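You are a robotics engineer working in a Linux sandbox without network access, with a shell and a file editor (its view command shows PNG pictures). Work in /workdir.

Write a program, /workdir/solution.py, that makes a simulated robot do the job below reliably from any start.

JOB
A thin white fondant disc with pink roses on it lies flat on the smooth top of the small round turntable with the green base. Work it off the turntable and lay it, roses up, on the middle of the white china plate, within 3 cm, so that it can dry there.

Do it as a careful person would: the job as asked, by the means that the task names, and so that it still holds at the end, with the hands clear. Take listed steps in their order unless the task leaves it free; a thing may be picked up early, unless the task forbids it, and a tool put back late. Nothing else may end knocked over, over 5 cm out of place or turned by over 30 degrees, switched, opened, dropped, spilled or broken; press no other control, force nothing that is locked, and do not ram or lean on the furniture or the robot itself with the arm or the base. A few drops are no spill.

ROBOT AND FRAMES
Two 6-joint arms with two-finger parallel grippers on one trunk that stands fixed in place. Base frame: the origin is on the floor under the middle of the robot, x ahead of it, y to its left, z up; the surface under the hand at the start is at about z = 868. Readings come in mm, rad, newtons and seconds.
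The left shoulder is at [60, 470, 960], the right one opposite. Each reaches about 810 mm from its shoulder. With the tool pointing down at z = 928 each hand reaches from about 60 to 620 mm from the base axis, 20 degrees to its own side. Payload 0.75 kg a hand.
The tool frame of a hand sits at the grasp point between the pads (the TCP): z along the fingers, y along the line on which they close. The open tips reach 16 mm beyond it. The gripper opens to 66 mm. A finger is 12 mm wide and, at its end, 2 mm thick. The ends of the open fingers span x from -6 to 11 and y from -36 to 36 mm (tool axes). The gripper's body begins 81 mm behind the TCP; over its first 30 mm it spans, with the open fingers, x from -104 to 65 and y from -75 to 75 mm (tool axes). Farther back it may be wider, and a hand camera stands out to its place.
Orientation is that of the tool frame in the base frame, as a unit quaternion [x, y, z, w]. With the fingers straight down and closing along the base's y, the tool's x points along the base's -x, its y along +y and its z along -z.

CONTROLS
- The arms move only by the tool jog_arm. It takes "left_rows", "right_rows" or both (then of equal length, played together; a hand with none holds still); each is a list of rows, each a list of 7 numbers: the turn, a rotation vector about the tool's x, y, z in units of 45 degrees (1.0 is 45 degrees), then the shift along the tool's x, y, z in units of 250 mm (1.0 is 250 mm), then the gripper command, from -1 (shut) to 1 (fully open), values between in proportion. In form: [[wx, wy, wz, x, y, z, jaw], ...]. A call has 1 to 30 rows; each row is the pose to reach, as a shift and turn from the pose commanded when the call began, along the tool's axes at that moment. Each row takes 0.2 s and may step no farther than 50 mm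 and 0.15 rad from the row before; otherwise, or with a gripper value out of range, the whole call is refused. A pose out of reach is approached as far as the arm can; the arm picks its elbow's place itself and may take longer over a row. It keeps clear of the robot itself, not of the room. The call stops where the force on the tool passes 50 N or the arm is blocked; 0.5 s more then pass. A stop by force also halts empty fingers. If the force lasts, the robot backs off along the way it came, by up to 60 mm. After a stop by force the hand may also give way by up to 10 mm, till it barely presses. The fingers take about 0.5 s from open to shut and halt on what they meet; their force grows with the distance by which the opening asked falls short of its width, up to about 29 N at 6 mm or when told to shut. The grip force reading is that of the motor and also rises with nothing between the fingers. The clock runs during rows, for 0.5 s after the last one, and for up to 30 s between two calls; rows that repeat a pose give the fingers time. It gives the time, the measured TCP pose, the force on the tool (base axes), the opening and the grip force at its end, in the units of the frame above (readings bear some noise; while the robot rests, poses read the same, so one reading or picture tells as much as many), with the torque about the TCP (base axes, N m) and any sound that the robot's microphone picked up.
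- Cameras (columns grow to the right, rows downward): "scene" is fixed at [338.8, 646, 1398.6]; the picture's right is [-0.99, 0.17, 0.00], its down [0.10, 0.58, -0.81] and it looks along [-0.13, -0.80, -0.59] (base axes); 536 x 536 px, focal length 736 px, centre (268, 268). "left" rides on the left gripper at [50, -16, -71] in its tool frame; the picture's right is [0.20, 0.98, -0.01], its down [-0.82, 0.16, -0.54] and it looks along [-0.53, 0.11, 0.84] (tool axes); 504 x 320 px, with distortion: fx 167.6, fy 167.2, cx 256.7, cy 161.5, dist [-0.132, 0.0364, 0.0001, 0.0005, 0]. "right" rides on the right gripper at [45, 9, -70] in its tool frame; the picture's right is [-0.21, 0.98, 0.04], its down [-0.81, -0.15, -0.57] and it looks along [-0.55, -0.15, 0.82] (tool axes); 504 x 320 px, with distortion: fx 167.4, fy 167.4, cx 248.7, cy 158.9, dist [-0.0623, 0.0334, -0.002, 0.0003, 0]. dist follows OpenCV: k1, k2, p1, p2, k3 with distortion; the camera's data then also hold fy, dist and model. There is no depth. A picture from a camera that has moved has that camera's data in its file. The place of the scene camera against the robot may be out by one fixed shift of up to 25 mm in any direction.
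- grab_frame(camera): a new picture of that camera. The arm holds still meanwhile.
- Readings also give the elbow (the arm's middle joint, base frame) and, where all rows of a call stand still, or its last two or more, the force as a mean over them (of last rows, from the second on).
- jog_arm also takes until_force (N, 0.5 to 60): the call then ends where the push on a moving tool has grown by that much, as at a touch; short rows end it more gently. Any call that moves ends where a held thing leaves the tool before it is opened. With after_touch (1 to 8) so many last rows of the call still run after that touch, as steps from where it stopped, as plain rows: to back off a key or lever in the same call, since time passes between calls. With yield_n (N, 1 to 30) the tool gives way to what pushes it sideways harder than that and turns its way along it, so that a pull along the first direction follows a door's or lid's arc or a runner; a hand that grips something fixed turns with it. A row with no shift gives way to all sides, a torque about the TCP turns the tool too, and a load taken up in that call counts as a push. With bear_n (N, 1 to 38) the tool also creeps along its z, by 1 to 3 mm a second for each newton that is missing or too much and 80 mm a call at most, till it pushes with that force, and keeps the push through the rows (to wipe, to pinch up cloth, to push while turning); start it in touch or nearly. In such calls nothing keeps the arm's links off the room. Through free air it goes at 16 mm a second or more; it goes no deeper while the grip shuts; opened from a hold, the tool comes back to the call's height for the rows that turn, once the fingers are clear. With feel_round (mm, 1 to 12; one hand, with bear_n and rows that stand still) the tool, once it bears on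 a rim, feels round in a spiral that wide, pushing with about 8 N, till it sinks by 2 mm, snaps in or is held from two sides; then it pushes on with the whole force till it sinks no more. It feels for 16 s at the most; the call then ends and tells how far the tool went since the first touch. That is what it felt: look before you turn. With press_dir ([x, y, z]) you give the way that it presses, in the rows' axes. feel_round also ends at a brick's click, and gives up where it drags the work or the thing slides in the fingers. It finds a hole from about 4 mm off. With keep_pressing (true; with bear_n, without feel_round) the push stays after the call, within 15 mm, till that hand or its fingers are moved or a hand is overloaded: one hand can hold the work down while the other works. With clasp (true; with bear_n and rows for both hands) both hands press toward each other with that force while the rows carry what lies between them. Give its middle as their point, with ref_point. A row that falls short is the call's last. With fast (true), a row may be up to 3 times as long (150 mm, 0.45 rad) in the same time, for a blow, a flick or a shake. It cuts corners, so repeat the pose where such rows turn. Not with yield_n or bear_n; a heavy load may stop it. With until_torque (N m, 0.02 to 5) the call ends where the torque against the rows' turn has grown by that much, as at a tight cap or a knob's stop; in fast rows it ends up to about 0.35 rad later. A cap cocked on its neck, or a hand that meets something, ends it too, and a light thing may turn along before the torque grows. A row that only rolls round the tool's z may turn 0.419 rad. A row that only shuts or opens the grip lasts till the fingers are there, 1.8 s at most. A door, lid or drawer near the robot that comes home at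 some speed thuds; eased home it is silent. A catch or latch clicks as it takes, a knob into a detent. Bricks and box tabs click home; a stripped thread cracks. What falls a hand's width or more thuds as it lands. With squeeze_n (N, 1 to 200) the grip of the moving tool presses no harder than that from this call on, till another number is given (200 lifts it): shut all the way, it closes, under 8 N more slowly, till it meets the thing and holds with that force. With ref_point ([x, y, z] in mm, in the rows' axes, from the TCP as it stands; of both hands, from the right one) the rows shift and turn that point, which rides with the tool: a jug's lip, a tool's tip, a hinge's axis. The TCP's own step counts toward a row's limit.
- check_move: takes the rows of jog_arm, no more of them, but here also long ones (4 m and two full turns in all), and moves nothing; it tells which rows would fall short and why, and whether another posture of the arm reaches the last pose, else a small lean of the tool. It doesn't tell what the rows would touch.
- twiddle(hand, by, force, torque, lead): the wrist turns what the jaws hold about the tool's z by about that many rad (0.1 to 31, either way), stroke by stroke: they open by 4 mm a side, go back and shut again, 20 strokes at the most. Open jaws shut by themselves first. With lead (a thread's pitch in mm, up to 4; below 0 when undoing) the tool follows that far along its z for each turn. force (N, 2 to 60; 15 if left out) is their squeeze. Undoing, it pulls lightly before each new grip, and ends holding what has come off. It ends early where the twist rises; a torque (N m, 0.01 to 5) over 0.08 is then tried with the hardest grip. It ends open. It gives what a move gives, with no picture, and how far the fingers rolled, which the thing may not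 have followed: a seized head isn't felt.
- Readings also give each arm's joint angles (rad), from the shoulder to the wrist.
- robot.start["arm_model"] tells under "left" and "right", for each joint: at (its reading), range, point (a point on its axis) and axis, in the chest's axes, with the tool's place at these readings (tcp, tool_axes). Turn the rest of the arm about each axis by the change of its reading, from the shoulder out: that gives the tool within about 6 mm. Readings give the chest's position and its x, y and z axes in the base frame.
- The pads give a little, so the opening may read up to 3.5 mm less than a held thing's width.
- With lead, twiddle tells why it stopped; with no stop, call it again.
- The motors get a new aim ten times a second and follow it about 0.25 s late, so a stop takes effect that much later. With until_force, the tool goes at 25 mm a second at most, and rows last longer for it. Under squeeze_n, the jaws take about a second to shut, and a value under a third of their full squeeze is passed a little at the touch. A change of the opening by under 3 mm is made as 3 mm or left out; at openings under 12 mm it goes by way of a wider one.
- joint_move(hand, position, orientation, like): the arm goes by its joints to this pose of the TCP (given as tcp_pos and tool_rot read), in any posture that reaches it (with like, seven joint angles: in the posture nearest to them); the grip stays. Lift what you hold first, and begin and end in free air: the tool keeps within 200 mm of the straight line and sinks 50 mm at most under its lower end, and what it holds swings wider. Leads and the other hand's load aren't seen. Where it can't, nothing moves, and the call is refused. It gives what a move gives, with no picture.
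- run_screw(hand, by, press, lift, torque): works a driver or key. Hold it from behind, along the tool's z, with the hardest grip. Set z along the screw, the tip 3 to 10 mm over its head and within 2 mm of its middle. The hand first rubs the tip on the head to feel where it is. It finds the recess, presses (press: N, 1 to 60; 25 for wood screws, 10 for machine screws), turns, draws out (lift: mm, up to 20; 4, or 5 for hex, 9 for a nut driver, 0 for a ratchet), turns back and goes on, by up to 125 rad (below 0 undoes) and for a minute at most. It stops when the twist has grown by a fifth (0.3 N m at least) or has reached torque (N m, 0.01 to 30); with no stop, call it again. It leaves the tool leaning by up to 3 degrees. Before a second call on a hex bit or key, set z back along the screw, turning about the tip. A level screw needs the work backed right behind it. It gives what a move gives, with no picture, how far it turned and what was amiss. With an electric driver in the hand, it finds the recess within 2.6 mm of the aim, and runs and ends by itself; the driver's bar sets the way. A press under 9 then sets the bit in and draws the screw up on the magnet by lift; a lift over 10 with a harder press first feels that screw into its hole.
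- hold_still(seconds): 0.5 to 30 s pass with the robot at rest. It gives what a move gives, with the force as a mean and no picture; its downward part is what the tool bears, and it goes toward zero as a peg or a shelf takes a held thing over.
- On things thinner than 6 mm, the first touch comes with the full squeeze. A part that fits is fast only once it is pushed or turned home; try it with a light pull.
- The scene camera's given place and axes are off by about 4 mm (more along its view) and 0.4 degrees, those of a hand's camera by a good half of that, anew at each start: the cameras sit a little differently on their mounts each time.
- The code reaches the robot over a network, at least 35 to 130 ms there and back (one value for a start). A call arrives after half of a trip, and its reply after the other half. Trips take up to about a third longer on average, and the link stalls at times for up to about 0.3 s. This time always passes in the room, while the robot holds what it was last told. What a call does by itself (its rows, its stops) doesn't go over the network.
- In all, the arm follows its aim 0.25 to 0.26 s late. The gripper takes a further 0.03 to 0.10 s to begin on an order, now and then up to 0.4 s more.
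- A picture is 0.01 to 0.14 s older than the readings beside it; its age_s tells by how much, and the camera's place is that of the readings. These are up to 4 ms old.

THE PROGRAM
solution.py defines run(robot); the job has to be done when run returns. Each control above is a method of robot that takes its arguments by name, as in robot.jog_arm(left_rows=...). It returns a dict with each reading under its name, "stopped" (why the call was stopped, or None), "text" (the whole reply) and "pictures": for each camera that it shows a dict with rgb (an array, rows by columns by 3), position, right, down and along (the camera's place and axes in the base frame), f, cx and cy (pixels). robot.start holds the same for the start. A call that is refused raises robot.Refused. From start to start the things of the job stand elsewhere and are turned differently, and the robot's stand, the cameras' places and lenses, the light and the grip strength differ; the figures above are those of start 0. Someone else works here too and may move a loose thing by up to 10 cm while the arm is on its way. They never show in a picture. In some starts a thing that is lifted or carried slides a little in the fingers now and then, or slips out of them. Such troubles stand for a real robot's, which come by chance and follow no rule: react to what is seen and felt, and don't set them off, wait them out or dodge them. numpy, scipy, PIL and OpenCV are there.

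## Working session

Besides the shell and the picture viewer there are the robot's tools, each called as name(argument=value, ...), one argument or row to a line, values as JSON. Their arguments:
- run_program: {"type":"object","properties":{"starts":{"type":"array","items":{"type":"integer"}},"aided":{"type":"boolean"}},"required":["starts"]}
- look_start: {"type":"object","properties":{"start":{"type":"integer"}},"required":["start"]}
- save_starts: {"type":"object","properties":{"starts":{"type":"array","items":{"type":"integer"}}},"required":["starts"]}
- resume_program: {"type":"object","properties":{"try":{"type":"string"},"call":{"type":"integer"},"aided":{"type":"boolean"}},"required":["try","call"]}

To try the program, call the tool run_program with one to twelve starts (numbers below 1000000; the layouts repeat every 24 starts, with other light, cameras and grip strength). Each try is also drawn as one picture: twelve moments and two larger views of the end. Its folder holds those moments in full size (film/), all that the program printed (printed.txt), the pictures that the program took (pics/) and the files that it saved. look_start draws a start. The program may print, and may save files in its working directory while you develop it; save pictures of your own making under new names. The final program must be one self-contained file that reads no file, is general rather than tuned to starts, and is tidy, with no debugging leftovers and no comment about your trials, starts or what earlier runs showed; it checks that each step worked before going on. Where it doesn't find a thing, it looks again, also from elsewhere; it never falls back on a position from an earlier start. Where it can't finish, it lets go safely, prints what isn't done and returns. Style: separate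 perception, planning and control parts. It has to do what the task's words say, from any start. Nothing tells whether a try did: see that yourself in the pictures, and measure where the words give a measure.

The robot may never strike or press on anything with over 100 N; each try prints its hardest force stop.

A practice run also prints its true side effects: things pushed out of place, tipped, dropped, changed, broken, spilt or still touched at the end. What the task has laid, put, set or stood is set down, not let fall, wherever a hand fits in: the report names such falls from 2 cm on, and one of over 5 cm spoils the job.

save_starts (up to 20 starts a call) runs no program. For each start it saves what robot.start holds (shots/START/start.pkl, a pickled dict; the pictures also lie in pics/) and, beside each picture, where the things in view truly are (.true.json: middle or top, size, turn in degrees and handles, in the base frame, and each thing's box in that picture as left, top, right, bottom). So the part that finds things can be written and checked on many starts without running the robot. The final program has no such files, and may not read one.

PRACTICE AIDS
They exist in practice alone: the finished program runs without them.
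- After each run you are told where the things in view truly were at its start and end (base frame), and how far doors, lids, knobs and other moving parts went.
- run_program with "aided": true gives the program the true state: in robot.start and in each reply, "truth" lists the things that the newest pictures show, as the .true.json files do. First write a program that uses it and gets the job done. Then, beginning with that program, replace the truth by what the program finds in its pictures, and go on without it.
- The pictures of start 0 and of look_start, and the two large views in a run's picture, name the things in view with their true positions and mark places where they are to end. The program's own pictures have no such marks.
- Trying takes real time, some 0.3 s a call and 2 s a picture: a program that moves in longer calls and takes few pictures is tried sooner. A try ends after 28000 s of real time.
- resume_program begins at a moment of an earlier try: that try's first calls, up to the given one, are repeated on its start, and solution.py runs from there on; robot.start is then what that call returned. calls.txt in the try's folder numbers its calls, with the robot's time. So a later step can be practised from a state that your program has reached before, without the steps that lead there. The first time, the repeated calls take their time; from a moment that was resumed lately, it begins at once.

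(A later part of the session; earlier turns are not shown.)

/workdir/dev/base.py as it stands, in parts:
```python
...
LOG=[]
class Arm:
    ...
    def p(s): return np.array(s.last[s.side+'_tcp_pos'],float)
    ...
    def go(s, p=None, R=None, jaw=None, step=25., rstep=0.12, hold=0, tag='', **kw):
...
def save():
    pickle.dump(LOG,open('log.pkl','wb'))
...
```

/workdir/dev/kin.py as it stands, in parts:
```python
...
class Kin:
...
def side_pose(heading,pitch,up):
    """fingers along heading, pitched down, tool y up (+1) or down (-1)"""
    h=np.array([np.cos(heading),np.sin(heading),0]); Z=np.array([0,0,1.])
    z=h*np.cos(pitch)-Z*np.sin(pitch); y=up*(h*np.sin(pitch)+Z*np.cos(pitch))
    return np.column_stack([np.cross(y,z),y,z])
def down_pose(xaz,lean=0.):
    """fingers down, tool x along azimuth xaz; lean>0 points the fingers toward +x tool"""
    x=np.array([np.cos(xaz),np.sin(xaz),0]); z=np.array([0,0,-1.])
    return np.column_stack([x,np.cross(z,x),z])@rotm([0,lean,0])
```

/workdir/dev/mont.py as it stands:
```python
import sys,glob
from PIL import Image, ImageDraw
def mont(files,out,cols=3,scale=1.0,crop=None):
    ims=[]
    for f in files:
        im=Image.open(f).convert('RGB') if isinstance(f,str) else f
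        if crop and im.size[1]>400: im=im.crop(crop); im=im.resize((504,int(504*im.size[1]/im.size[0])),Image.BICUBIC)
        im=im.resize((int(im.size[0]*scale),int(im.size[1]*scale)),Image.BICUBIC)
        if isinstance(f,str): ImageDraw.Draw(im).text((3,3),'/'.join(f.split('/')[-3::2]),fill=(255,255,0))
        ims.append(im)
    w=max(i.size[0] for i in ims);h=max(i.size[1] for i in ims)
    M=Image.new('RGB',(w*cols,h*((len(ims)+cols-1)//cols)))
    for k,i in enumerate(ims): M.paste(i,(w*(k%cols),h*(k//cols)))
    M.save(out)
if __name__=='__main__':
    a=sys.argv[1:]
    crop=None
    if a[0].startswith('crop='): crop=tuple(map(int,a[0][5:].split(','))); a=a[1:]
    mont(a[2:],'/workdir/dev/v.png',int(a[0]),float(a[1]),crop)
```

run_program(
  starts=[0,3,5,8,11,14],
  aided=true,
)

```text
start 0: the program ran to its end; ended at 26 s after 32 calls; force stops 0; side effects: none; picture: runs/004_start0/film.png
truly, at the start (base frame, mm): pink rose topper middle [360.0, -76.0, 917.0], turned -70.0 degrees; side plate middle [335.0, 161.0, 878.0], turned 1.0 degrees; turntable plate middle [398.0, -83.0, 909.0], turned to 0.0 degrees (shut 0.0, open 360.0); icing turntable middle [398.0, -83.0, 885.0], turned -89.0 degrees; green liner brush middle [615.0, -203.0, 872.0], turned -176.0 degrees; orange wash brush middle [622.0, -251.0, 872.0], turned -180.0 degrees; purple paintbrush middle [642.0, 73.0, 872.0], turned -56.0 degrees; part-painted topper middle [584.0, 205.0, 870.0], turned -86.0 degrees; pink dusting brush middle [629.0, -300.0, 872.0], turned 176.0 degrees; washing-up liquid middle [440.0, 533.0, 981.0], turned -157.0 degrees; gold dust pan middle [725.0, -94.0, 874.0], turned -80.0 degrees; plain topper middle [705.0, 91.0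, 870.0], turned -47.0 degrees
truly, at the end (base frame, mm): pink rose topper middle [360.0, -76.0, 917.0], turned -70.0 degrees; side plate middle [335.0, 161.0, 878.0], turned 1.0 degrees; turntable plate middle [398.0, -83.0, 909.0], turned to 0.0 degrees (shut 0.0, open 360.0); icing turntable middle [398.0, -83.0, 885.0], turned -89.0 degrees; part-painted topper middle [584.0, 205.0, 870.0], turned -86.0 degrees; purple paintbrush middle [642.0, 73.0, 872.0], turned -56.0 degrees; washing-up liquid middle [440.0, 533.0, 981.0], turned -157.0 degrees; plain topper middle [705.0, 91.0, 870.0], turned -47.0 degrees; paint palette middle [708.0, 314.0, 875.0], turned -92.0 degrees
truly, parts that move: turntable plate turns from 0 (shut) to 360 (open) degrees: 0 at the start, 0 to 0 on the way, 0 at the end
1150. ] read [ 232.5  270.5 1148.5] err [ 3.1 -2.2 -1.5] rerr [ 0.1 -0.  -0. ] F [ 7.5 -7.6  6.9] T [-0.17, -0.21, -0.05] gap 65.9 0.1 stop None
 t 2.2 cmd [ 346.2  -75.7 1047. ] read [ 345.2  -76.9 1047.8] err [-1.  -1.2  0.8] rerr [0. 0. 0.] F [-14.1 -19.7 -11.6] T [0.35, -0.3, 0.01] gap 65.9 0.0 stop None
 t 3.7 cmd [ 337.   -82.2 1061.9] read [ 338.3  -80.3 1052.7] err [ 1.3  1.9 -9.2] rerr [-1.1  0.9 -0.6] F [12.1 20.   8.2] T [-0.33, 0.27, -0.07] gap 65.9 0.0 stop None
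 t 5.5 cmd [ 390.5 -147.1 1059.9] read [ 391.5 -144.8 1052.9] err [ 1.   2.3 -7. ] rerr [-0.8  0.8 -0.2] F [14.7 16.3  8.2] T [-0.39, 0.24, -0.11] gap 65.9 0.0 stop None
 t 7.1 cmd [ 387.5  -85.8 1011.6] read [ 386.   -89.8 1015.1] err [-1.5 -4.   3.5] rerr [-0.   0.2 -0.2] F [-11.7 -15.6  -5.2] T [-0.36, 0.34, -0.03] gap 65.9 0.1 stop None
 t 8.3 cmd [412.  -79.3 973. ] read [408.3 -81.1 978.3] err [-3.7 -1.8  5.3] rerr [-0.1 -0.1 -0.2] F [-13.7 -16.9  -4.4] T [-0.41, 0.23, -0.09] gap 65.9 0.0 stop None
 t 9.7 cmd [456.6 -67.3 949.8] read [454.6 -67.3 954.7] err [-2.  -0.   4.9] rerr [ 0.3 -0.  -0. ] F [-18.3 -18.9  -6.1] T [0.29, -0.32, 0.03] gap 33.1 0.1 stop None
 t 11.1 cmd [408.3 -80.2 949.8] read [410.2 -80.2 939. ] err [  1.9   0.  -10.8] rerr [-1.1  1.2 -0. ] F [15.7 19.1  1. ] T [-0.26, 0.33, -0.06] gap 33.1 0.1 stop None
 t 12.6 cmd [355.2 -94.5 949.8] read [358.4 -94.4 942. ] err [ 3.2  0.1 -7.8] rerr [-1.   1.  -0.2] F [12.4 18.6  1.6] T [-0.35, 0.32, -0.09] gap 33.1 0.0 stop None
 t 14.3 cmd [ 301.4 -108.9 1005. ] read [ 304.2 -105.6  999. ] err [ 2.8  3.3 -6. ] rerr [-0.5  0.3  0. ] F [10.1 15.9  1.5] T [0.41, -0.13, 0.06] gap 33.1 0.1 stop None
 t 18.0 cmd [ 291.7 -111.5  985. ] read [ 293.4 -111.1  980.9] err [ 1.7  0.4 -4.1] rerr [-0.6 -0.1 -0.9] F [ 3.6 16.  -3.3] T [-0.12, -0.12, -0.41] gap 42.9 0.2 stop None
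 t 19.6 cmd [ 267.6 -117.9  940. ] read [ 269.5 -115.8  948.6] err [1.9 2.1 8.6] rerr [ 1.  -0.4 -0.1] F [2.1 3.9 5.7] T [0.12, 0.39, 0.28] gap 42.9 0.0 stop None
 t 21.3 cmd [ 291.7 -111.5  985. ] read [ 290.6 -114.5  976.3] err [-1.1 -3.  -8.7] rerr [-1.8 -0.3 -0.1] F [ -2.3   0.  -10.5] T [-0.16, -0.34, -0.29] gap 42.9 0.0 stop None
 t 23.9 cmd [302.2 138.1 978. ] read [300.7 137.3 982.9] err [-1.5 -0.8  4.9] rerr [-0.2 -0.5  0.3] F [ -6.3 -26.1  -2.8] T [0.3, -0.08, 0.29] gap 42.9 0.1 stop None
 t 25.3 cmd [302.2 138.1 933. ] read [302.5 139.7 944.4] err [ 0.3  1.6 11.4] rerr [ 0.3 -0.6 -0.1] F [-0.9  6.9  5.2] T [-0.27, 0.06, -0.33] gap 42.9 0.0 stop None

start 3: the program ran to its end; ended at 25 s after 32 calls; force stops 0; side effects: none; picture: runs/004_start3/film.png
truly, at the start (base frame, mm): pink rose topper middle [374.0, -92.0, 811.0], turned -38.0 degrees; side plate middle [334.0, 138.0, 775.0], turned -3.0 degrees; turntable plate middle [383.0, -69.0, 804.0], turned to -0.0 degrees (shut 0.0, open 360.0); icing turntable middle [383.0, -69.0, 783.0], turned -94.0 degrees; green liner brush middle [565.0, -190.0, 770.0], turned 179.0 degrees; orange wash brush middle [567.0, -233.0, 770.0], turned 175.0 degrees; part-painted topper middle [571.0, 167.0, 768.0], turned -124.0 degrees; pink dusting brush middle [570.0, -276.0, 770.0], turned 171.0 degrees; gold dust pan middle [696.0, -34.0, 773.0], turned -41.0 degrees; paint palette middle [655.0, 233.0, 773.0], turned -109.0 degrees; cupcake middle [514.0, -450.0, 795.0]
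truly, at the end (base frame, mm): pink rose topper middle [370.0, -94.0, 811.0], turned -34.0 degrees; side plate middle [334.0, 138.0, 775.0], turned -3.0 degrees; turntable plate middle [383.0, -69.0, 804.0], turned to 2.1 degrees (shut 0.0, open 360.0); icing turntable middle [383.0, -69.0, 783.0], turned -94.0 degrees; part-painted topper middle [571.0, 167.0, 768.0], turned -124.0 degrees; purple paintbrush middle [609.0, 49.0, 770.0], turned -60.0 degrees; paint palette middle [655.0, 233.0, 773.0], turned -109.0 degrees; plain topper middle [675.0, 79.0, 768.0], turned -108.0 degrees; green liner brush middle [565.0, -190.0, 770.0], turned 179.0 degrees; pink lid middle [734.0, 72.0, 796.0], turned -107.0 degrees; gel colour pot middle [734.0, 72.0, 782.0], turned -107.0 degrees; washing-up liquid middle [427.0, 547.0, 866.0], turned -133.0 degrees; orange wash brush middle [567.0, -233.0, 770.0], turned 175.0 degrees
truly, parts that move: turntable plate turns from 0 (shut) to 360 (open) degrees: -0 at the start, -0 to 2.1 on the way, 2.1 at the end
 t 1.8 cmd [ 224.2  268.4 1150. ] read [ 226.1  264.2 1147.4] err [ 1.9 -4.2 -2.6] rerr [0. 0. 0.] F [ 6.3 -9.7  7.4] T [-0.34, -0.16, -0.04] gap 66.1 0.0 stop None
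 t 2.7 cmd [ 339.3 -101.6 1021.3] read [ 339.6 -101.7 1021.3] err [ 0.3 -0.1  0. ] rerr [-0.1  0.   0. ] F [5.9 6.5 3.9] T [-0.23, 0.3, 0.03] gap 66.1 0.1 stop None
 t 4.1 cmd [351.  -98.2 955.9] read [351.  -98.  946.8] err [ 0.   0.2 -9.1] rerr [-1.1  1.2 -0.8] F [11.8 16.1  0.6] T [-0.17, 0.27, -0.1] gap 66.1 0.0 stop None
 t 5.5 cmd [ 375.5 -133.1  953.9] read [ 374.4 -131.6  944.5] err [-1.1  1.5 -9.4] rerr [-1.   1.1 -0.3] F [12.  15.5  0.7] T [-0.35, 0.13, -0.07] gap 66.1 0.1 stop None
 t 7.1 cmd [372.5 -71.8 905.6] read [371.3 -74.9 910.1] err [-1.2 -3.1  4.5] rerr [-0.1  0.1 -0.1] F [ -8.8 -13.5   0.1] T [-0.27, 0.3, -0.12] gap 66.1 0.1 stop None
 t 8.3 cmd [397.  -65.3 867. ] read [394.1 -66.5 871.1] err [-2.9 -1.2  4.1] rerr [-0.1  0.3 -0.2] F [ -9.9 -13.1   2.1] T [-0.26, 0.23, -0.12] gap 66.1 0.0 stop None
 t 9.7 cmd [441.6 -53.3 843.8] read [439.5 -53.6 848.2] err [-2.1 -0.3  4.4] rerr [ 0.3 -0.3 -0. ] F [-13.2 -15.2   0.4] T [0.24, -0.24, 0.09] gap 33.1 0.0 stop None
 t 10.9 cmd [393.3 -66.2 843.8] read [393.  -68.2 830.1] err [ -0.3  -2.  -13.7] rerr [-1.3  0.9 -0.2] F [11.8 16.3 -4.8] T [-0.25, 0.25, -0.09] gap 33.1 0.1 stop None
 t 12.3 cmd [340.2 -80.5 843.8] read [340.7 -82.7 832.9] err [  0.5  -2.2 -10.9] rerr [-1.2  0.7 -0.3] F [ 9.6 14.4 -4.7] T [-0.28, 0.21, -0.18] gap 33.1 0.1 stop None
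 t 14.0 cmd [286.4 -94.9 899. ] read [288.2 -93.7 890.9] err [ 1.8  1.2 -8.1] rerr [-0.7  0.2 -0.1] F [ 8.  13.9 -4. ] T [0.35, 0.02, 0.05] gap 33.1 0.0 stop None
 t 17.7 cmd [276.7 -97.5 879. ] read [278.1 -95.2 886. ] err [1.4 2.3 7. ] rerr [ 0.9 -0.2 -0.5] F [2.1 1.2 6.5] T [0.04, 0.37, 0.13] gap 42.9 0.0 stop None
 t 19.1 cmd [ 252.6 -103.9  834. ] read [267.9 -97.8 865.8] err [15.3  6.1 31.8] rerr [ 0.9 -0.5 -0.3] F [1.4 2.8 6.3] T [-0.01, 0.45, 0.1] gap 42.9 0.0 stop None
 t 20.6 cmd [276.7 -97.5 879. ] read [289.8 -97.6 894.1] err [13.1 -0.1 15.1] rerr [-1.7 -0.5 -0.2] F [ -1.4  -1.  -10. ] T [-0.02, -0.31, -0.17] gap 42.9 0.1 stop None
 t 23.1 cmd [301.2 115.1 875. ] read [313.2 117.  904.1] err [12.   1.9 29.1] rerr [-0.2 -0.4  0. ] F [ -5.4 -19.    2.3] T [-0.01, -0.09, 0.04] gap 42.9 0.0 stop None
 t 24.4 cmd [301.2 115.1 830. ] read [315.  120.6 864.4] err [13.8  5.5 34.4] rerr [ 0.5 -0.4 -0.2] F [-0.4  4.2  4.7] T [-0.17, -0.03, -0.34] gap 42.9 0.1 stop None

start 5: the program ran to its end; ended at 26 s after 32 calls; force stops 0; side effects: turntable was pushed out of place; picture: runs/004_start5/film.png
truly, at the start (base frame, mm): pink rose topper middle [525.0, -65.0, 979.0], turned -157.0 degrees; side plate middle [480.0, 136.0, 934.0], turned 107.0 degrees; turntable plate middle [504.0, -92.0, 971.0], turned to 0.0 degrees (shut 0.0, open 360.0); cupcake middle [649.0, -603.0, 955.0]; icing turntable middle [504.0, -92.0, 943.0], turned -94.0 degrees; cupcake middle [649.0, -510.0, 955.0]; cake board middle [698.0, -559.0, 925.0], turned -91.0 degrees; washing-up liquid middle [655.0, 256.0, 1043.0], turned -82.0 degrees
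truly, at the end (base frame, mm): pink rose topper middle [420.0, -127.0, 979.0], turned -121.0 degrees; side plate middle [480.0, 136.0, 934.0], turned 107.0 degrees; turntable plate middle [431.0, -132.0, 971.0], turned to 57.8 degrees (shut 0.0, open 360.0); washing-up liquid middle [655.0, 256.0, 1043.0], turned -82.0 degrees; icing turntable middle [431.0, -132.0, 943.0], turned -116.0 degrees; part-painted topper middle [728.0, 157.0, 925.0], turned -78.0 degrees; purple paintbrush middle [751.0, 39.0, 927.0], turned -60.0 degrees; plain topper middle [808.0, 92.0, 925.0], turned -139.0 degrees; paint palette middle [825.0, 256.0, 931.0], turned -84.0 degrees; green liner brush middle [704.0, -224.0, 927.0], turned 179.0 degrees
truly, parts that move: turntable plate turns from 0 (shut) to 360 (open) degrees: 0 at the start, 0 to 57.8 on the way, 57.8 at the end
. ] rerr [ 0.1  0.  -0. ] F [  6.5 -11.    7.4] T [-0.29, -0.08, -0.01] gap 66.1 0.0 stop None
 t 2.5 cmd [ 345. -699. 1109.] read [ 343.  -697.5 1110.5] err [-2.   1.5  1.5] rerr [-0.1 -0.2 -0.1] F [-12.3   9.  -10.3] T [-0.26, -0.22, -0.01] gap 66.1 0.1 stop None
 t 6.9 cmd [ 478.3  -77.5 1114.9] read [ 476.8  -76.9 1107.8] err [-1.5  0.6 -7.1] rerr [-1.3  0.3 -0.1] F [-16.2 -18.6 -12.2] T [0.09, 0.06, 0.02] gap 66.1 0.2 stop None
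 t 8.3 cmd [ 472.8 -162.5 1112.9] read [ 474.1 -157.8 1093.8] err [  1.3   4.7 -19.1] rerr [-2.3  1.2 -0. ] F [17.  16.6  9.8] T [-0.25, 0.18, -0.11] gap 66.1 0.0 stop None
 t 9.7 cmd [ 477.7  -99.1 1067.6] read [ 475.4 -101.8 1061.2] err [-2.3 -2.7 -6.4] rerr [-1.5  0.3  0.1] F [-15.4 -15.   -8.4] T [-0.21, 0.31, -0.04] gap 66.1 0.1 stop None
 t 10.8 cmd [ 508.5  -90.8 1031.4] read [ 505.3  -92.8 1024.1] err [-3.2 -2.  -7.3] rerr [-1.6  0.3 -0. ] F [-17.9 -16.4  -6.9] T [-0.3, 0.22, -0.1] gap 66.1 0.2 stop None
 t 12.0 cmd [ 556.9  -77.8 1009.6] read [ 555.8  -78.3 1003.4] err [-1.1 -0.5 -6.2] rerr [-1.4 -0.1 -0. ] F [-22.4 -19.2  -9.4] T [0.09, -0.23, 0.0] gap 32.9 0.1 stop None
 t 13.0 cmd [ 508.6  -90.8 1009.6] read [513.4 -89.6 993.9] err [  4.8   1.2 -15.7] rerr [-1.6  0.3 -0.2] F [19.5 17.9  8.2] T [-0.08, 0.28, -0.07] gap 32.9 0.3 stop None
 t 14.2 cmd [ 455.5 -105.  1009.6] read [ 459.1 -103.1  993.8] err [  3.6   1.9 -15.8] rerr [-1.8  0.4 -0.1] F [14.8 17.2  5.6] T [-0.1, 0.25, -0.08] gap 33.1 0.1 stop None
 t 15.7 cmd [ 407.4 -117.9 1067. ] read [ 410.4 -113.9 1048.7] err [  3.    4.  -18.3] rerr [-2.1  0.5  0.1] F [13.4 16.1  3.3] T [0.29, -0.1, 0.1] gap 32.9 0.1 stop None
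 t 19.2 cmd [ 397.7 -120.5 1047. ] read [ 398.9 -117.4 1030.5] err [  1.2   3.1 -16.5] rerr [-2.1  0.7 -0.3] F [ 5.9 16.7 -0.3] T [-0.08, 0.04, -0.37] gap 43.0 0.0 stop None
 t 20.5 cmd [ 373.6 -126.9 1002. ] read [ 380.3 -126.9 1001.1] err [ 6.7  0.  -0.9] rerr [-1.2 -1.1 -0.3] F [9.  9.8 6.5] T [0.14, 0.11, 0.21] gap 41.6 0.2 stop None
 t 21.7 cmd [ 397.7 -120.5 1047. ] read [ 397.1 -122.1 1025.6] err [ -0.6  -1.6 -21.4] rerr [-2.9  0.7 -0. ] F [-1.2  0.3 -8.6] T [-0.17, -0.1, -0.17] gap 43.0 0.0 stop None
 t 24.3 cmd [ 447.2  113.1 1034. ] read [ 448.2  111.6 1021.6] err [  1.   -1.5 -12.4] rerr [-2.  -0.4 -0.3] F [-12.9 -26.9  -6.8] T [0.14, -0.21, 0.12] gap 43.0 0.1 stop None
 t 25.4 cmd [447.2 113.1 989. ] read [448.5 112.9 976. ] err [  1.3  -0.2 -13. ] rerr [-1.9 -0.1 -0.3] F [ 4.5 10.6  4.9] T [-0.22, 0.19, -0.22] gap 43.0 0.1 stop None

start 8: the program ran to its end; ended at 25 s after 31 calls; force stops 0; side effects: none; picture: runs/004_start8/film.png
truly, at the start (base frame, mm): pink rose topper middle [429.0, 368.0, 1016.0], turned -71.0 degrees; side plate middle [456.0, 674.0, 972.0], turned -73.0 degrees
truly, at the end (base frame, mm): pink rose topper middle [381.0, 394.0, 1016.0], turned -98.0 degrees; side plate middle [456.0, 674.0, 972.0], turned -73.0 degrees; part-painted topper middle [630.0, 635.0, 963.0], turned -60.0 degrees; purple paintbrush middle [679.0, 512.0, 965.0], turned -53.0 degrees; turntable plate middle [443.0, 349.0, 1008.0], turned to -25.1 degrees (shut 0.0, open 360.0); icing turntable middle [443.0, 349.0, 981.0], turned -87.0 degrees; washing-up liquid middle [622.0, 392.0, 1086.0], turned -28.0 degrees; paint palette middle [773.0, 704.0, 969.0], turned -62.0 degrees; fondant lump middle [614.0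, 973.0, 972.0]; plain topper middle [751.0, 535.0, 963.0], turned -51.0 degrees; gold dust pan middle [748.0, 385.0, 968.0], turned -104.0 degrees
truly, parts that move: turntable plate turns from 0 (shut) to 360 (open) degrees: 0 at the start, -25.7 to 0 on the way, -25.1 at the end
 t 0.8 cmd [ 145.2  725.  1146. ] read [ 145.2  723.1 1144.6] err [ 0.  -1.9 -1.4] rerr [ 0.2  0.1 -0.1] F [ -4.4 -11.1 -12.2] T [0.33, -0.2, -0.05] gap 65.9 0.0 stop None
 t 4.0 cmd [ 406.   374.2 1160.9] read [ 400.4  376.7 1153.3] err [-5.6  2.5 -7.6] rerr [ 1.1  1.1 -0.2] F [-11.9   4.   -9.7] T [0.04, 0.42, -0.04] gap 65.9 0.3 stop None
 t 5.7 cmd [ 405.5  297.2 1157.9] read [ 402.4  296.3 1151.3] err [-3.1 -0.9 -6.6] rerr [ 1.   0.6 -0.1] F [-12.3   7.9 -13.4] T [-0.26, -0.31, -0.08] gap 65.9 0.1 stop None
 t 7.2 cmd [ 433.5  351.8 1109.6] read [ 435.6  349.8 1102.8] err [ 2.1 -2.  -6.8] rerr [ 1.3  1.  -0. ] F [10.5 -3.7  8.8] T [0.19, 0.34, 0.05] gap 65.9 0.0 stop None
 t 8.4 cmd [ 458.   345.3 1071. ] read [ 455.6  343.5 1071. ] err [-2.4 -1.8  0. ] rerr [ 1.   0.1 -0.2] F [ 1.8 -1.5  7. ] T [0.18, 0.35, -0.02] gap 65.9 0.0 stop None
 t 9.7 cmd [ 502.6  333.3 1047.8] read [ 498.1  333.6 1040.9] err [-4.5  0.3 -6.9] rerr [ 1.1  1.1 -0.1] F [-15.9   4.7  -6.7] T [0.2, 0.34, 0.05] gap 33.0 0.0 stop None
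 t 11.1 cmd [ 454.3  346.2 1047.8] read [ 457.8  345.7 1032.9] err [  3.5  -0.5 -14.9] rerr [ 1.1  1.8 -0.1] F [16.  -6.9  5.4] T [0.03, 0.4, 0.03] gap 33.0 0.0 stop None
 t 12.4 cmd [ 401.2  360.5 1047.8] read [ 405.6  361.3 1038. ] err [ 4.4  0.8 -9.8] rerr [ 1.2  1.5 -0.2] F [13.6 -3.7  5.8] T [0.02, 0.4, -0.01] gap 33.0 0.0 stop None
 t 14.1 cmd [ 347.4  374.9 1103. ] read [ 349.7  373.9 1091.6] err [  2.3  -1.  -11.4] rerr [ 1.   1.3 -0.2] F [ 6.1 -1.4 -2.8] T [-0.21, -0.3, -0.05] gap 33.0 0.2 stop None
 t 17.7 cmd [ 337.7  377.5 1083. ] read [ 338.6  376.6 1078.1] err [ 0.9 -0.9 -4.9] rerr [0.9 1.1 0.2] F [ 7.6 -2.7  7.4] T [0.09, 0.35, 0.15] gap 42.9 0.1 stop None
 t 19.2 cmd [ 313.6  383.9 1038. ] read [ 313.7  383.6 1034.4] err [ 0.1 -0.3 -3.6] rerr [0.9 0.8 0.3] F [ 9.2 -2.8  6.4] T [0.07, 0.32, 0.22] gap 42.9 0.1 stop None
 t 20.7 cmd [ 337.7  377.5 1083. ] read [ 334.6  377.9 1076.4] err [-3.1  0.4 -6.6] rerr [ 0.7  0.2 -0.2] F [-7.3  2.  -9.3] T [-0.07, -0.33, -0.1] gap 42.9 0.0 stop None
 t 23.9 cmd [ 416.6  680.9 1072. ] read [ 414.   676.1 1070.5] err [-2.6 -4.8 -1.5] rerr [-0.1  0.3  0. ] F [ -6.  -10.3  -4.9] T [0.1, -0.16, 0.31] gap 42.9 0.2 stop None
 t 25.1 cmd [ 416.6  680.9 1027. ] read [ 416.7  679.8 1030.2] err [ 0.1 -1.1  3.2] rerr [ 0.8 -0.  -0.3] F [0.1 1.5 6.6] T [-0.16, 0.17, -0.33] gap 42.9 0.0 stop None

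start 11: the program ran to its end; ended at 23 s after 32 calls; force stops 0; side effects: none; picture: runs/004_start11/film.png
truly, at the start (base frame, mm): pink rose topper middle [475.0, -79.0, 823.0], turned 1.0 degrees; side plate middle [427.0, 159.0, 788.0], turned 19.0 degrees; turntable plate middle [501.0, -48.0, 816.0], turned to 0.0 degrees (shut 0.0, open 360.0); icing turntable middle [501.0, -48.0, 795.0], turned -84.0 degrees; part-painted topper middle [623.0, 205.0, 781.0], turned -122.0 degrees; washing-up liquid middle [679.0, -50.0, 880.0], turned -121.0 degrees; purple paintbrush middle [703.0, 109.0, 782.0], turned -50.0 degrees; green liner brush middle [702.0, -136.0, 782.0], turned -171.0 degrees; paint palette middle [729.0, 303.0, 785.0], turned -75.0 degrees; orange wash brush middle [712.0, -178.0, 782.0], turned -175.0 degrees; plain topper middle [760.0, 123.0, 781.0], turned -125.0 degrees
truly, at the end (base frame, mm): pink rose topper middle [435.0, -69.0, 823.0], turned 62.0 degrees; side plate middle [427.0, 159.0, 788.0], turned 19.0 degrees; turntable plate middle [500.0, -48.0, 816.0], turned to 61.3 degrees (shut 0.0, open 360.0); icing turntable middle [500.0, -48.0, 795.0], turned -84.0 degrees; part-painted topper middle [623.0, 205.0, 781.0], turned -122.0 degrees; purple paintbrush middle [703.0, 109.0, 782.0], turned -50.0 degrees; washing-up liquid middle [679.0, -50.0, 880.0], turned -121.0 degrees; paint palette middle [729.0, 303.0, 785.0], turned -75.0 degrees; plain topper middle [760.0, 123.0, 781.0], turned -125.0 degrees; green liner brush middle [702.0, -136.0, 782.0], turned -171.0 degrees; fondant lump middle [621.0, 518.0, 789.0]; pink lid middle [821.0, 201.0, 809.0], turned -71.0 degrees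; gel colour pot middle [821.0, 201.0, 795.0], turned -71.0 degrees
truly, parts that move: turntable plate turns from 0 (shut) to 360 (open) degrees: 0 at the start, 0 to 61.3 on the way, 61.3 at the end
 t 2.0 cmd [ 251.4  294.1 1150. ] read [ 252.4  292.4 1144.4] err [ 1.  -1.7 -5.6] rerr [0.6 0.6 0.1] F [-0.7 -0.3 -7.6] T [-0.16, -0.27, 0.05] gap 66.0 0.0 stop None
 t 2.8 cmd [340.9 -91.9 983. ] read [341.  -91.7 982.6] err [ 0.1  0.2 -0.4] rerr [0. 0. 0.] F [7.7 8.6 5.1] T [-0.34, 0.3, 0.02] gap 66.0 0.2 stop None
 t 4.4 cmd [428.3 -91.5 958.9] read [427.1 -89.9 946.7] err [ -1.2   1.6 -12.2] rerr [-1.1  1.  -0. ] F [11.8 15.7  0.6] T [-0.28, 0.33, -0.12] gap 66.0 0.1 stop None
 t 5.7 cmd [ 469.8 -118.5  956.9] read [ 466.8 -120.4  952. ] err [-3.  -1.9 -4.9] rerr [-0.7  0.6 -0.2] F [-7.  -6.7 -3.2] T [-0.38, 0.24, -0.13] gap 66.0 0.1 stop None
 t 7.2 cmd [474.7 -55.1 911.6] read [475.3 -56.9 915.4] err [ 0.6 -1.8  3.8] rerr [ 0.3 -0.1  0. ] F [-13.4 -16.2  -1.6] T [0.39, -0.17, 0.14] gap 66.0 0.0 stop None
 t 8.2 cmd [505.5 -46.8 875.4] read [503.3 -48.5 880.2] err [-2.2 -1.7  4.8] rerr [-0.1  0.2 -0.2] F [-14.6 -15.4   0.5] T [-0.41, 0.23, -0.11] gap 66.0 0.1 stop None
 t 9.5 cmd [553.9 -33.8 853.6] read [553.  -34.4 856.8] err [-0.9 -0.6  3.2] rerr [ 0.4 -0.1 -0.1] F [-21.2 -21.7  -1.9] T [0.25, -0.32, 0.09] gap 32.9 0.1 stop None
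 t 10.6 cmd [505.6 -46.8 853.6] read [505.4 -49.4 836.2] err [ -0.2  -2.6 -17.4] rerr [-1.   1.3 -0.2] F [16.9 18.6 -4.3] T [-0.24, 0.32, -0.14] gap 32.9 0.1 stop None
 t 11.8 cmd [452.5 -61.  853.6] read [452.9 -63.3 838.1] err [  0.4  -2.3 -15.5] rerr [-1.1  1.  -0.4] F [12.9 15.9 -3.7] T [-0.26, 0.27, -0.13] gap 32.9 0.1 stop None
 t 13.4 cmd [404.4 -73.9 911. ] read [405.4 -72.9 898.9] err [  1.    1.  -12.1] rerr [-0.5  0.6 -0.1] F [10.6 13.6 -3. ] T [0.4, -0.08, 0.09] gap 32.9 0.0 stop None
 t 16.8 cmd [394.7 -76.5 891. ] read [395.3 -77.1 881.8] err [ 0.6 -0.6 -9.2] rerr [-0.7  0.4 -0.6] F [ 6.3 12.7 -7.7] T [-0.01, -0.06, -0.24] gap 43.0 0.1 stop None
 t 18.1 cmd [370.6 -82.9 846. ] read [372.9 -79.6 855. ] err [2.3 3.3 9. ] rerr [ 1.  -0.4 -0.1] F [1.9 2.  5.5] T [0.04, 0.42, 0.2] gap 43.0 0.0 stop None
 t 19.5 cmd [394.7 -76.5 891. ] read [393.7 -80.7 877.6] err [ -1.   -4.2 -13.4] rerr [-1.5  0.3 -0.1] F [-1.5  0.  -8.9] T [-0.11, -0.34, -0.19] gap 43.0 0.0 stop None
 t 21.8 cmd [394.2 136.1 888. ] read [394.9 135.3 890.7] err [ 0.7 -0.8  2.7] rerr [-0.1 -0.4  0.1] F [ -7.5 -21.2   1.9] T [0.26, -0.08, 0.36] gap 43.0 0.1 stop None
 t 23.0 cmd [394.2 136.1 843. ] read [396.1 138.1 852.4] err [1.9 2.  9.4] rerr [ 0.3 -0.3 -0.2] F [0.6 3.7 4.9] T [-0.28, 0.1, -0.39] gap 43.0 0.0 stop None

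start 14: the program ran to its end; ended at 21 s after 31 calls; force stops 0; side effects: none; picture: runs/004_start14/film.png
truly, at the start (base frame, mm): pink rose topper middle [463.0, -385.0, 1012.0], turned 142.0 degrees; side plate middle [427.0, -170.0, 966.0], turned 167.0 degrees; turntable plate middle [470.0, -386.0, 1004.0], turned to 0.0 degrees (shut 0.0, open 360.0); icing turntable middle [470.0, -386.0, 976.0], turned -96.0 degrees; washing-up liquid middle [429.0, -596.0, 1081.0], turned 12.0 degrees
truly, at the end (base frame, mm): pink rose topper middle [460.0, -386.0, 1012.0], turned 143.0 degrees; side plate middle [427.0, -170.0, 966.0], turned 167.0 degrees; turntable plate middle [470.0, -386.0, 1004.0], turned to 0.0 degrees (shut 0.0, open 360.0); icing turntable middle [470.0, -386.0, 976.0], turned -96.0 degrees; part-painted topper middle [713.0, -152.0, 958.0], turned -93.0 degrees; purple paintbrush middle [724.0, -266.0, 959.0], turned -63.0 degrees; bag of flour middle [678.0, -415.0, 1065.0], turned 85.0 degrees; plain topper middle [786.0, -222.0, 958.0], turned -118.0 degrees; paint palette middle [823.0, -64.0, 963.0], turned -96.0 degrees
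truly, parts that move: turntable plate turns from 0 (shut) to 360 (open) degrees: 0 at the start, 0 to 0 on the way, 0 at the end
 t 0.8 cmd [ 242.2 -341.1 1182.6] read [ 242.1 -341.2 1182.6] err [-0.1 -0.1  0. ] rerr [-0.  -0.  -0.1] F [-2.1 -0.3 -4.3] T [0.15, -0.34, -0.05] gap 66.0 0.0 stop None
 t 2.6 cmd [ 440.  -378.8 1156.9] read [ 437.8 -378.1 1154.3] err [-2.2  0.7 -2.6] rerr [0.3 0.7 0.4] F [-13.2  -3.2  -8.6] T [-0.01, 0.5, 0.05] gap 66.0 0.1 stop None
 t 4.0 cmd [ 431.5 -437.8 1153.9] read [ 436.3 -436.1 1145.5] err [ 4.8  1.7 -8.4] rerr [ 0.2  1.4 -0.2] F [14.9  3.3 10. ] T [-0.16, 0.47, -0.07] gap 66.0 0.0 stop None
 t 5.4 cmd [ 459.5 -383.2 1105.6] read [ 459.6 -384.7 1109.8] err [ 0.1 -1.5  4.2] rerr [ 0.6 -0.   0. ] F [ 0.4 -0.8  5.4] T [-0.05, 0.52, 0.01] gap 66.0 0.0 stop None
 t 6.5 cmd [ 484.  -389.7 1067. ] read [ 484.2 -389.9 1071.7] err [ 0.2 -0.2  4.7] rerr [ 0.5 -0.1 -0.1] F [1.8 1.  6.1] T [-0.19, 0.41, -0.1] gap 66.0 0.0 stop None
 t 7.7 cmd [ 528.6 -401.7 1043.8] read [ 525.7 -401.3 1042.4] err [-2.9  0.4 -1.4] rerr [ 0.2  0.5 -0.2] F [-14.6  -2.5  -5.1] T [-0.19, 0.47, -0.07] gap 33.0 0.0 stop None
 t 8.9 cmd [ 480.3 -388.8 1043.8] read [ 483.1 -389.8 1033.9] err [ 2.8 -1.  -9.9] rerr [-0.   1.4 -0.2] F [16.6  2.8  5.2] T [-0.02, 0.45, -0.02] gap 33.0 0.0 stop None
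 t 10.2 cmd [ 427.2 -374.5 1043.8] read [ 430.7 -375.7 1035.1] err [ 3.5 -1.2 -8.7] rerr [-0.   1.2 -0.2] F [14.7  3.9  4.8] T [-0.07, 0.45, -0.09] gap 33.0 0.1 stop None
 t 11.7 cmd [ 373.4 -360.1 1099. ] read [ 376.5 -360.4 1088.3] err [  3.1  -0.3 -10.7] rerr [-0.5  1.6 -0.2] F [ 1.6 -0.7 -8.7] T [0.27, -0.34, 0.09] gap 33.0 0.1 stop None
 t 15.2 cmd [ 363.7 -357.5 1079. ] read [ 363.1 -356.8 1075.4] err [-0.6  0.7 -3.6] rerr [-0.2  0.8 -0.8] F [7.5 9.8 3.6] T [-0.12, 0.15, -0.44] gap 42.9 0.1 stop None
 t 16.5 cmd [ 339.6 -351.1 1034. ] read [ 341.1 -350.6 1037.7] err [1.5 0.5 3.7] rerr [ 0.6 -0.2 -0. ] F [ 2.  -1.5  5.3] T [0.3, 0.13, 0.39] gap 42.9 0.0 stop None
 t 17.8 cmd [ 363.7 -357.5 1079. ] read [ 363.2 -356.7 1070.5] err [-0.5  0.8 -8.5] rerr [-1.3  0.8 -0.1] F [-0.9  2.4 -6.6] T [-0.28, -0.1, -0.38] gap 42.9 0.1 stop None
 t 20.0 cmd [ 387.6 -163.1 1066. ] read [ 389.8 -165.  1063.6] err [ 2.2 -1.9 -2.4] rerr [-0.3 -0.1 -0. ] F [ -4.6 -11.9  -4.4] T [0.24, -0.2, 0.37] gap 42.9 0.1 stop None
 t 21.1 cmd [ 387.6 -163.1 1021. ] read [ 389.4 -163.6 1023.9] err [ 1.8 -0.5  2.9] rerr [ 0.1 -0.1 -0.5] F [1.3 2.1 6.5] T [-0.26, 0.1, -0.34] gap 42.9 0.1 stop None
```

```bash
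cd /workdir; python3 - <<'E'
import pickle
L=pickle.load(open('runs/004_start3/log.pkl','rb'))
for t in L:
    if t[0]=='side2' and t[1]!='scene': print(t[3]['text'][-900:]); print([k for k in t[3]])
E
python3 dev/mont.py 4 0.95 $(ls runs/004_start0/pics/*_right.png | tail -11) runs/004_start8/pics/*_left.png
```

```text
_tcp_pos: [225.6, 264.6, 1147.4]
left_tool_rot: [0.0, 1.0, 0.006, -0.004]
left_wrist_force: [6.4, -10.7, 7.4]
left_ft_torque: [-0.37, -0.18, 0.02]
left_finger_gap: 66.1
left_gripper_force: 0.1
left_joint angles: [0.892, -0.267, 0.0, 1.56, 0.0, 1.862, 0.892]
left_elbow: [46.1, 486.9, 1265.1]
right_tcp_pos: [267.9, -97.8, 865.8]
right_tool_rot: [0.681, -0.529, 0.304, -0.403]
right_wrist_force: [1.4, 2.8, 6.3]
right_ft_torque: [-0.01, 0.45, 0.1]
right_finger_gap: 42.9
right_gripper_force: 0.0
right_joint angles: [1.45, 0.382, 0.0, 2.189, -1.583, 0.941, 0.916]
right_elbow: [80.2, -304.1, 1216.1]
right hand out of reach, approached as far as the arm can: row 2 (row 2: the arm would meet the robot's body; short by 11.0 mm and 0.0 rad)
right joints allow a turn about the tool's z of: [2.094, 0.0]
chest position: [-0.1, -0.1, 960.2]
chest axes: [[1.0, 0.0, 0.0], [0.0, 1.0, 0.0], [0.0, 0.0, 1.0]]
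['stopped', 'text', 'time_s', 'left_tcp_pos', 'left_tool_rot', 'left_wrist_force', 'left_ft_torque', 'left_finger_gap', 'left_gripper_force', 'left_joint angles', 'left_elbow', 'right_tcp_pos', 'right_tool_rot', 'right_wrist_force', 'right_ft_torque', 'right_finger_gap', 'right_gripper_force', 'right_joint angles', 'right_elbow', 'right hand out of reach, approached as far as the arm can', "right joints allow a turn about the tool's z of", 'chest position', 'chest axes', 'truth', 'pictures']
```

View /workdir/dev/v.png

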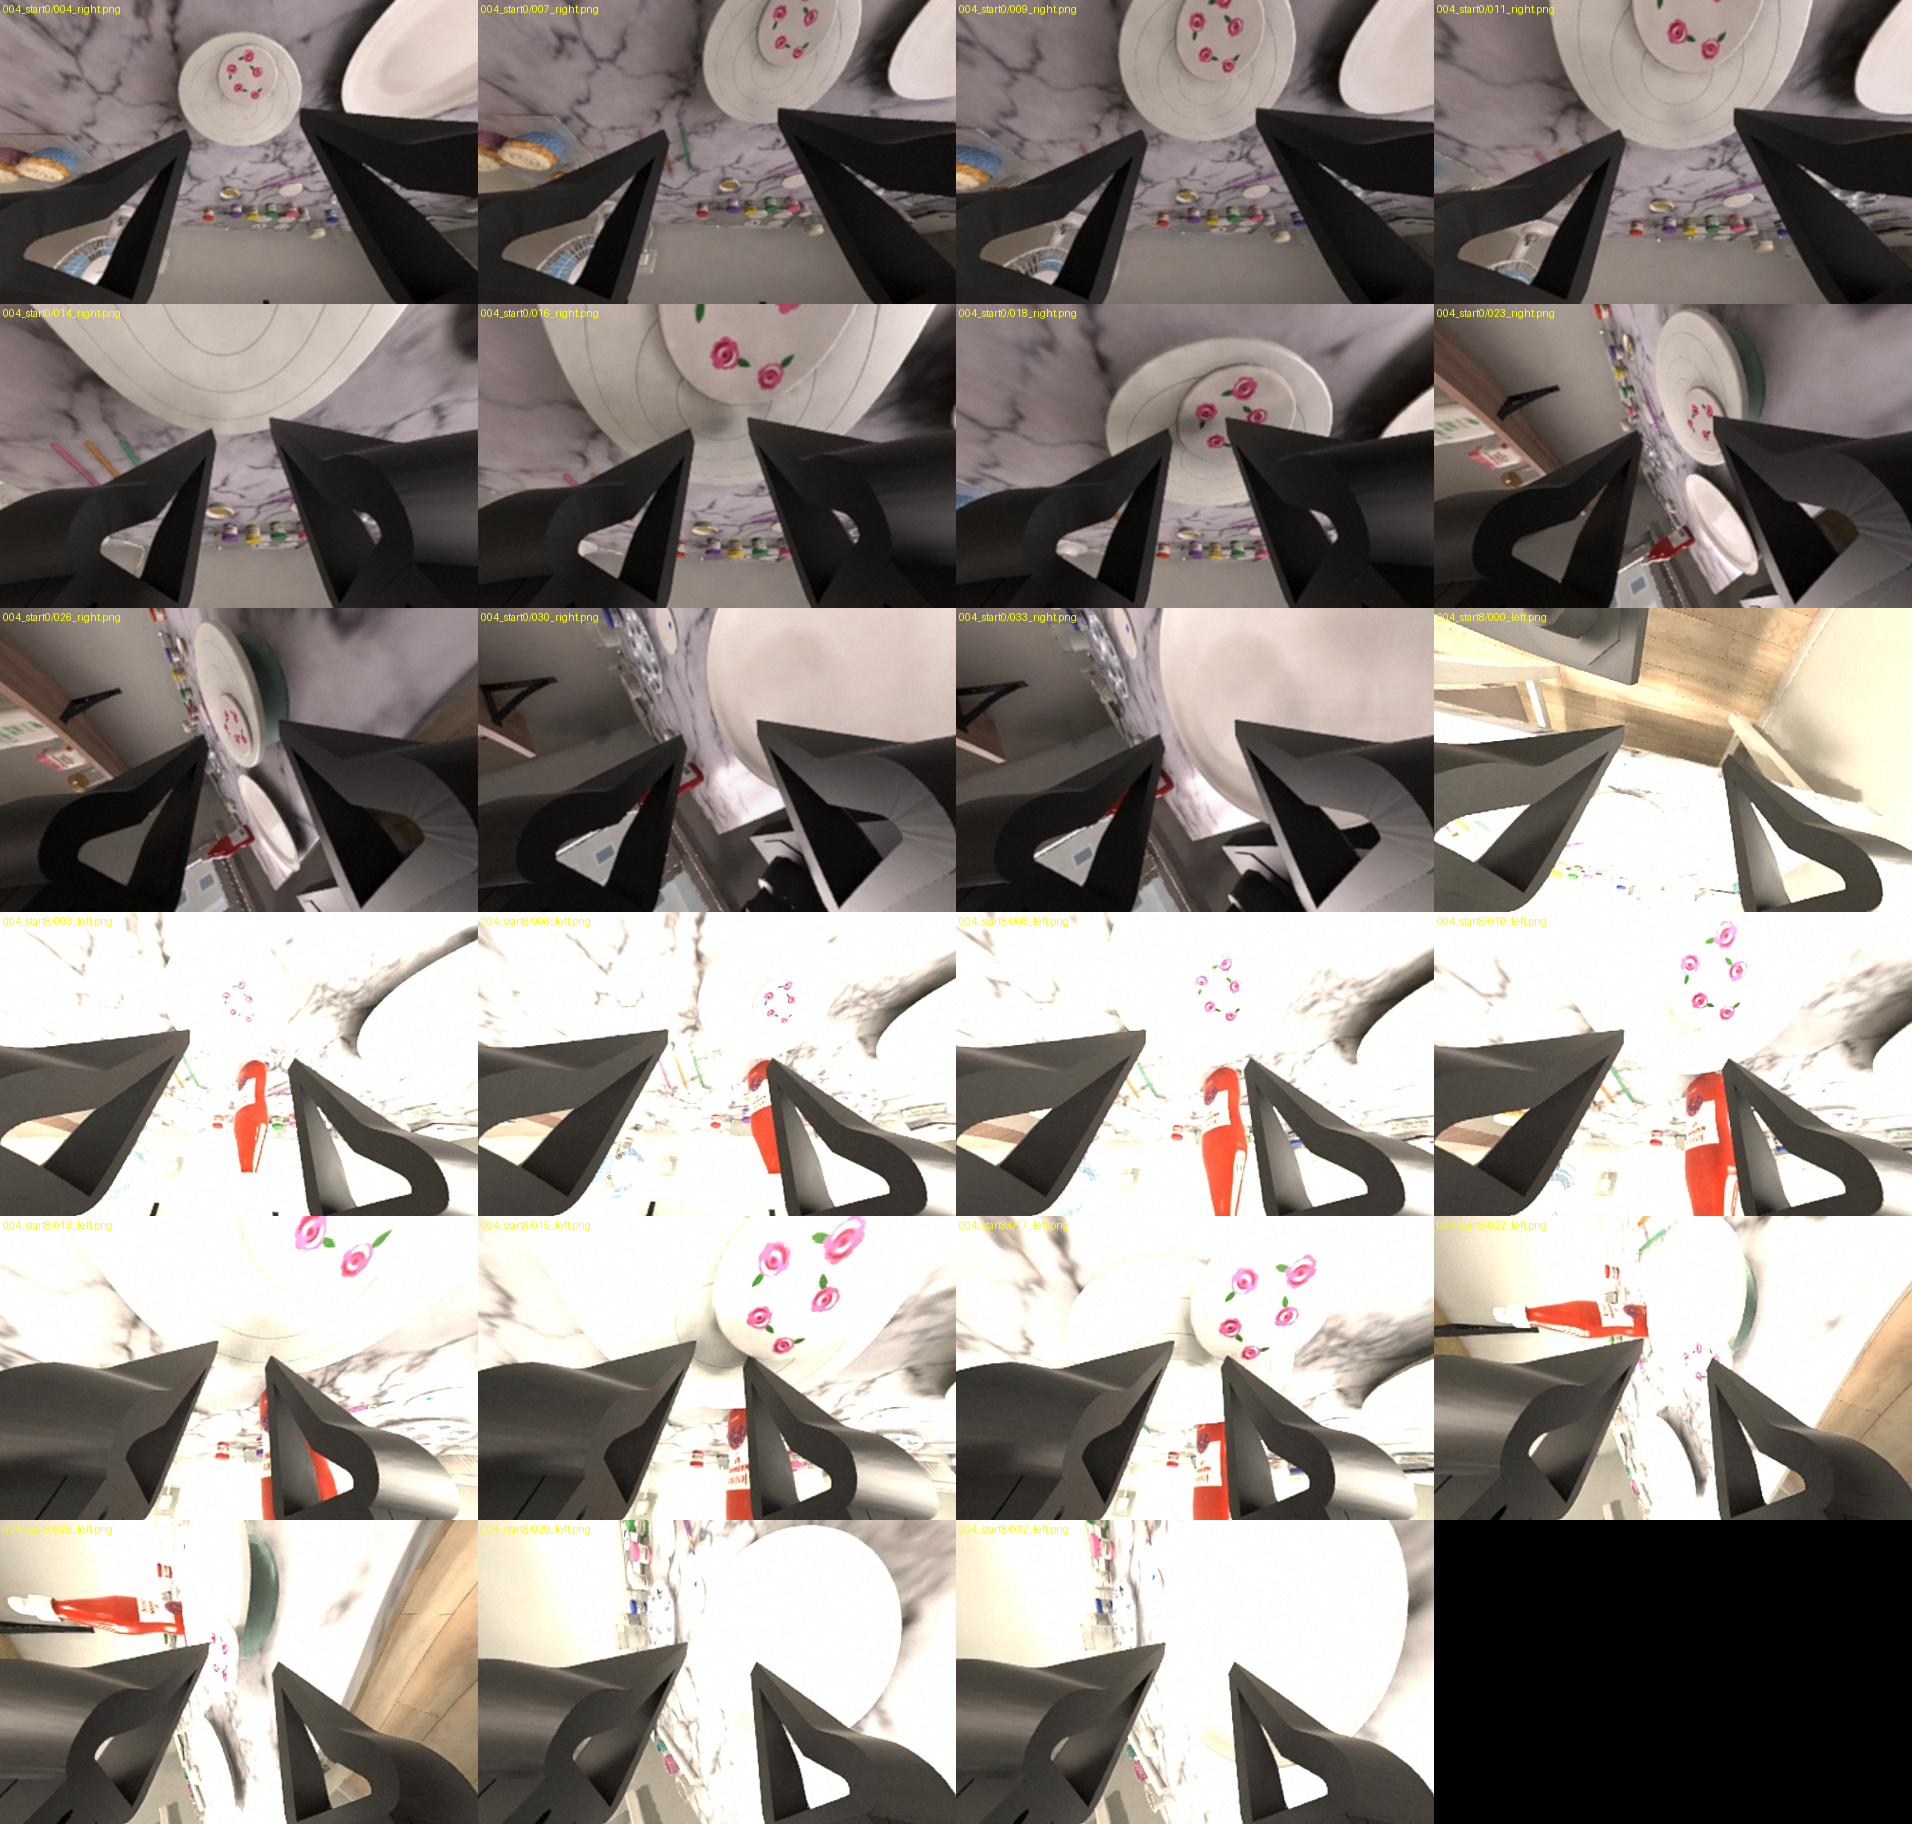

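```bash
cd /workdir; cat dev/base.py dev/kin.py > solution.py; cat >> solution.py <<'E'
def run(robot):
    import sys
    sys.stdout=open('out.txt','w')
    st=robot.start
    side='right'
    a=Arm(robot,side); k=Kin(st,side)
    Arm.show=lambda s,tag='': LOG.append((tag,s.cp.copy(),s.cR.copy(),{k:v for k,v in s.last.items() if k not in('truth','text')}))
    p0=a.p.copy()+[20,-30,30]
    R=down_pose(np.pi+0.2,-0.3)
    a.go(p0,R,tag='init')
    u=np.array([1,0.2,0])
    for i in range(1,13): a.go(p0+[0,0,-3*i],tag='down')
    p1=a.cp.copy()
    for i in range(1,13): a.go(p1-u*5*i,tag='back')
    a.go(hold=5,tag='hold')
    a.go(hold=15,tag='hold')
    p1=a.cp.copy()
    for i in range(1,9): a.go(p1+[0,0,4*i],tag='up')
    p1=a.cp.copy()
    for i in range(1,9): a.go(p1+u*6*i,tag='fwd')
    p1=a.cp.copy()
    for i in range(1,7): a.go(p1+np.array([1,-1,0])*4*i,tag='lat')
    a.go(p1+[0,0,60],step=10,tag='slowup');a.go(hold=5,tag='hold')
    a.go(p1,step=10,tag='slowdn');a.go(hold=5,tag='hold')
    a.go(p1+[0,0,60],step=30,tag='fastup');a.go(hold=5,tag='hold')
    a.go(p1,step=30,tag='fastdn');a.go(hold=5,tag='hold')
    a.go(p1+[-30,0,0],side_pose(0.3,0.5,-1),tag='side')
    p1=a.cp.copy()
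    for i in range(1,9): a.go(p1+[0,0,-4*i],tag='down')
    p1=a.cp.copy()
    for i in range(1,9): a.go(p1+u*5*i,tag='fwd')
    p1=a.cp.copy()
    for i in range(1,9): a.go(p1+[0,0,4*i],tag='up')
    LOG.append({k:v for k,v in st.items() if k!='pictures'})
    save()
E
```

```text
(no output)
```

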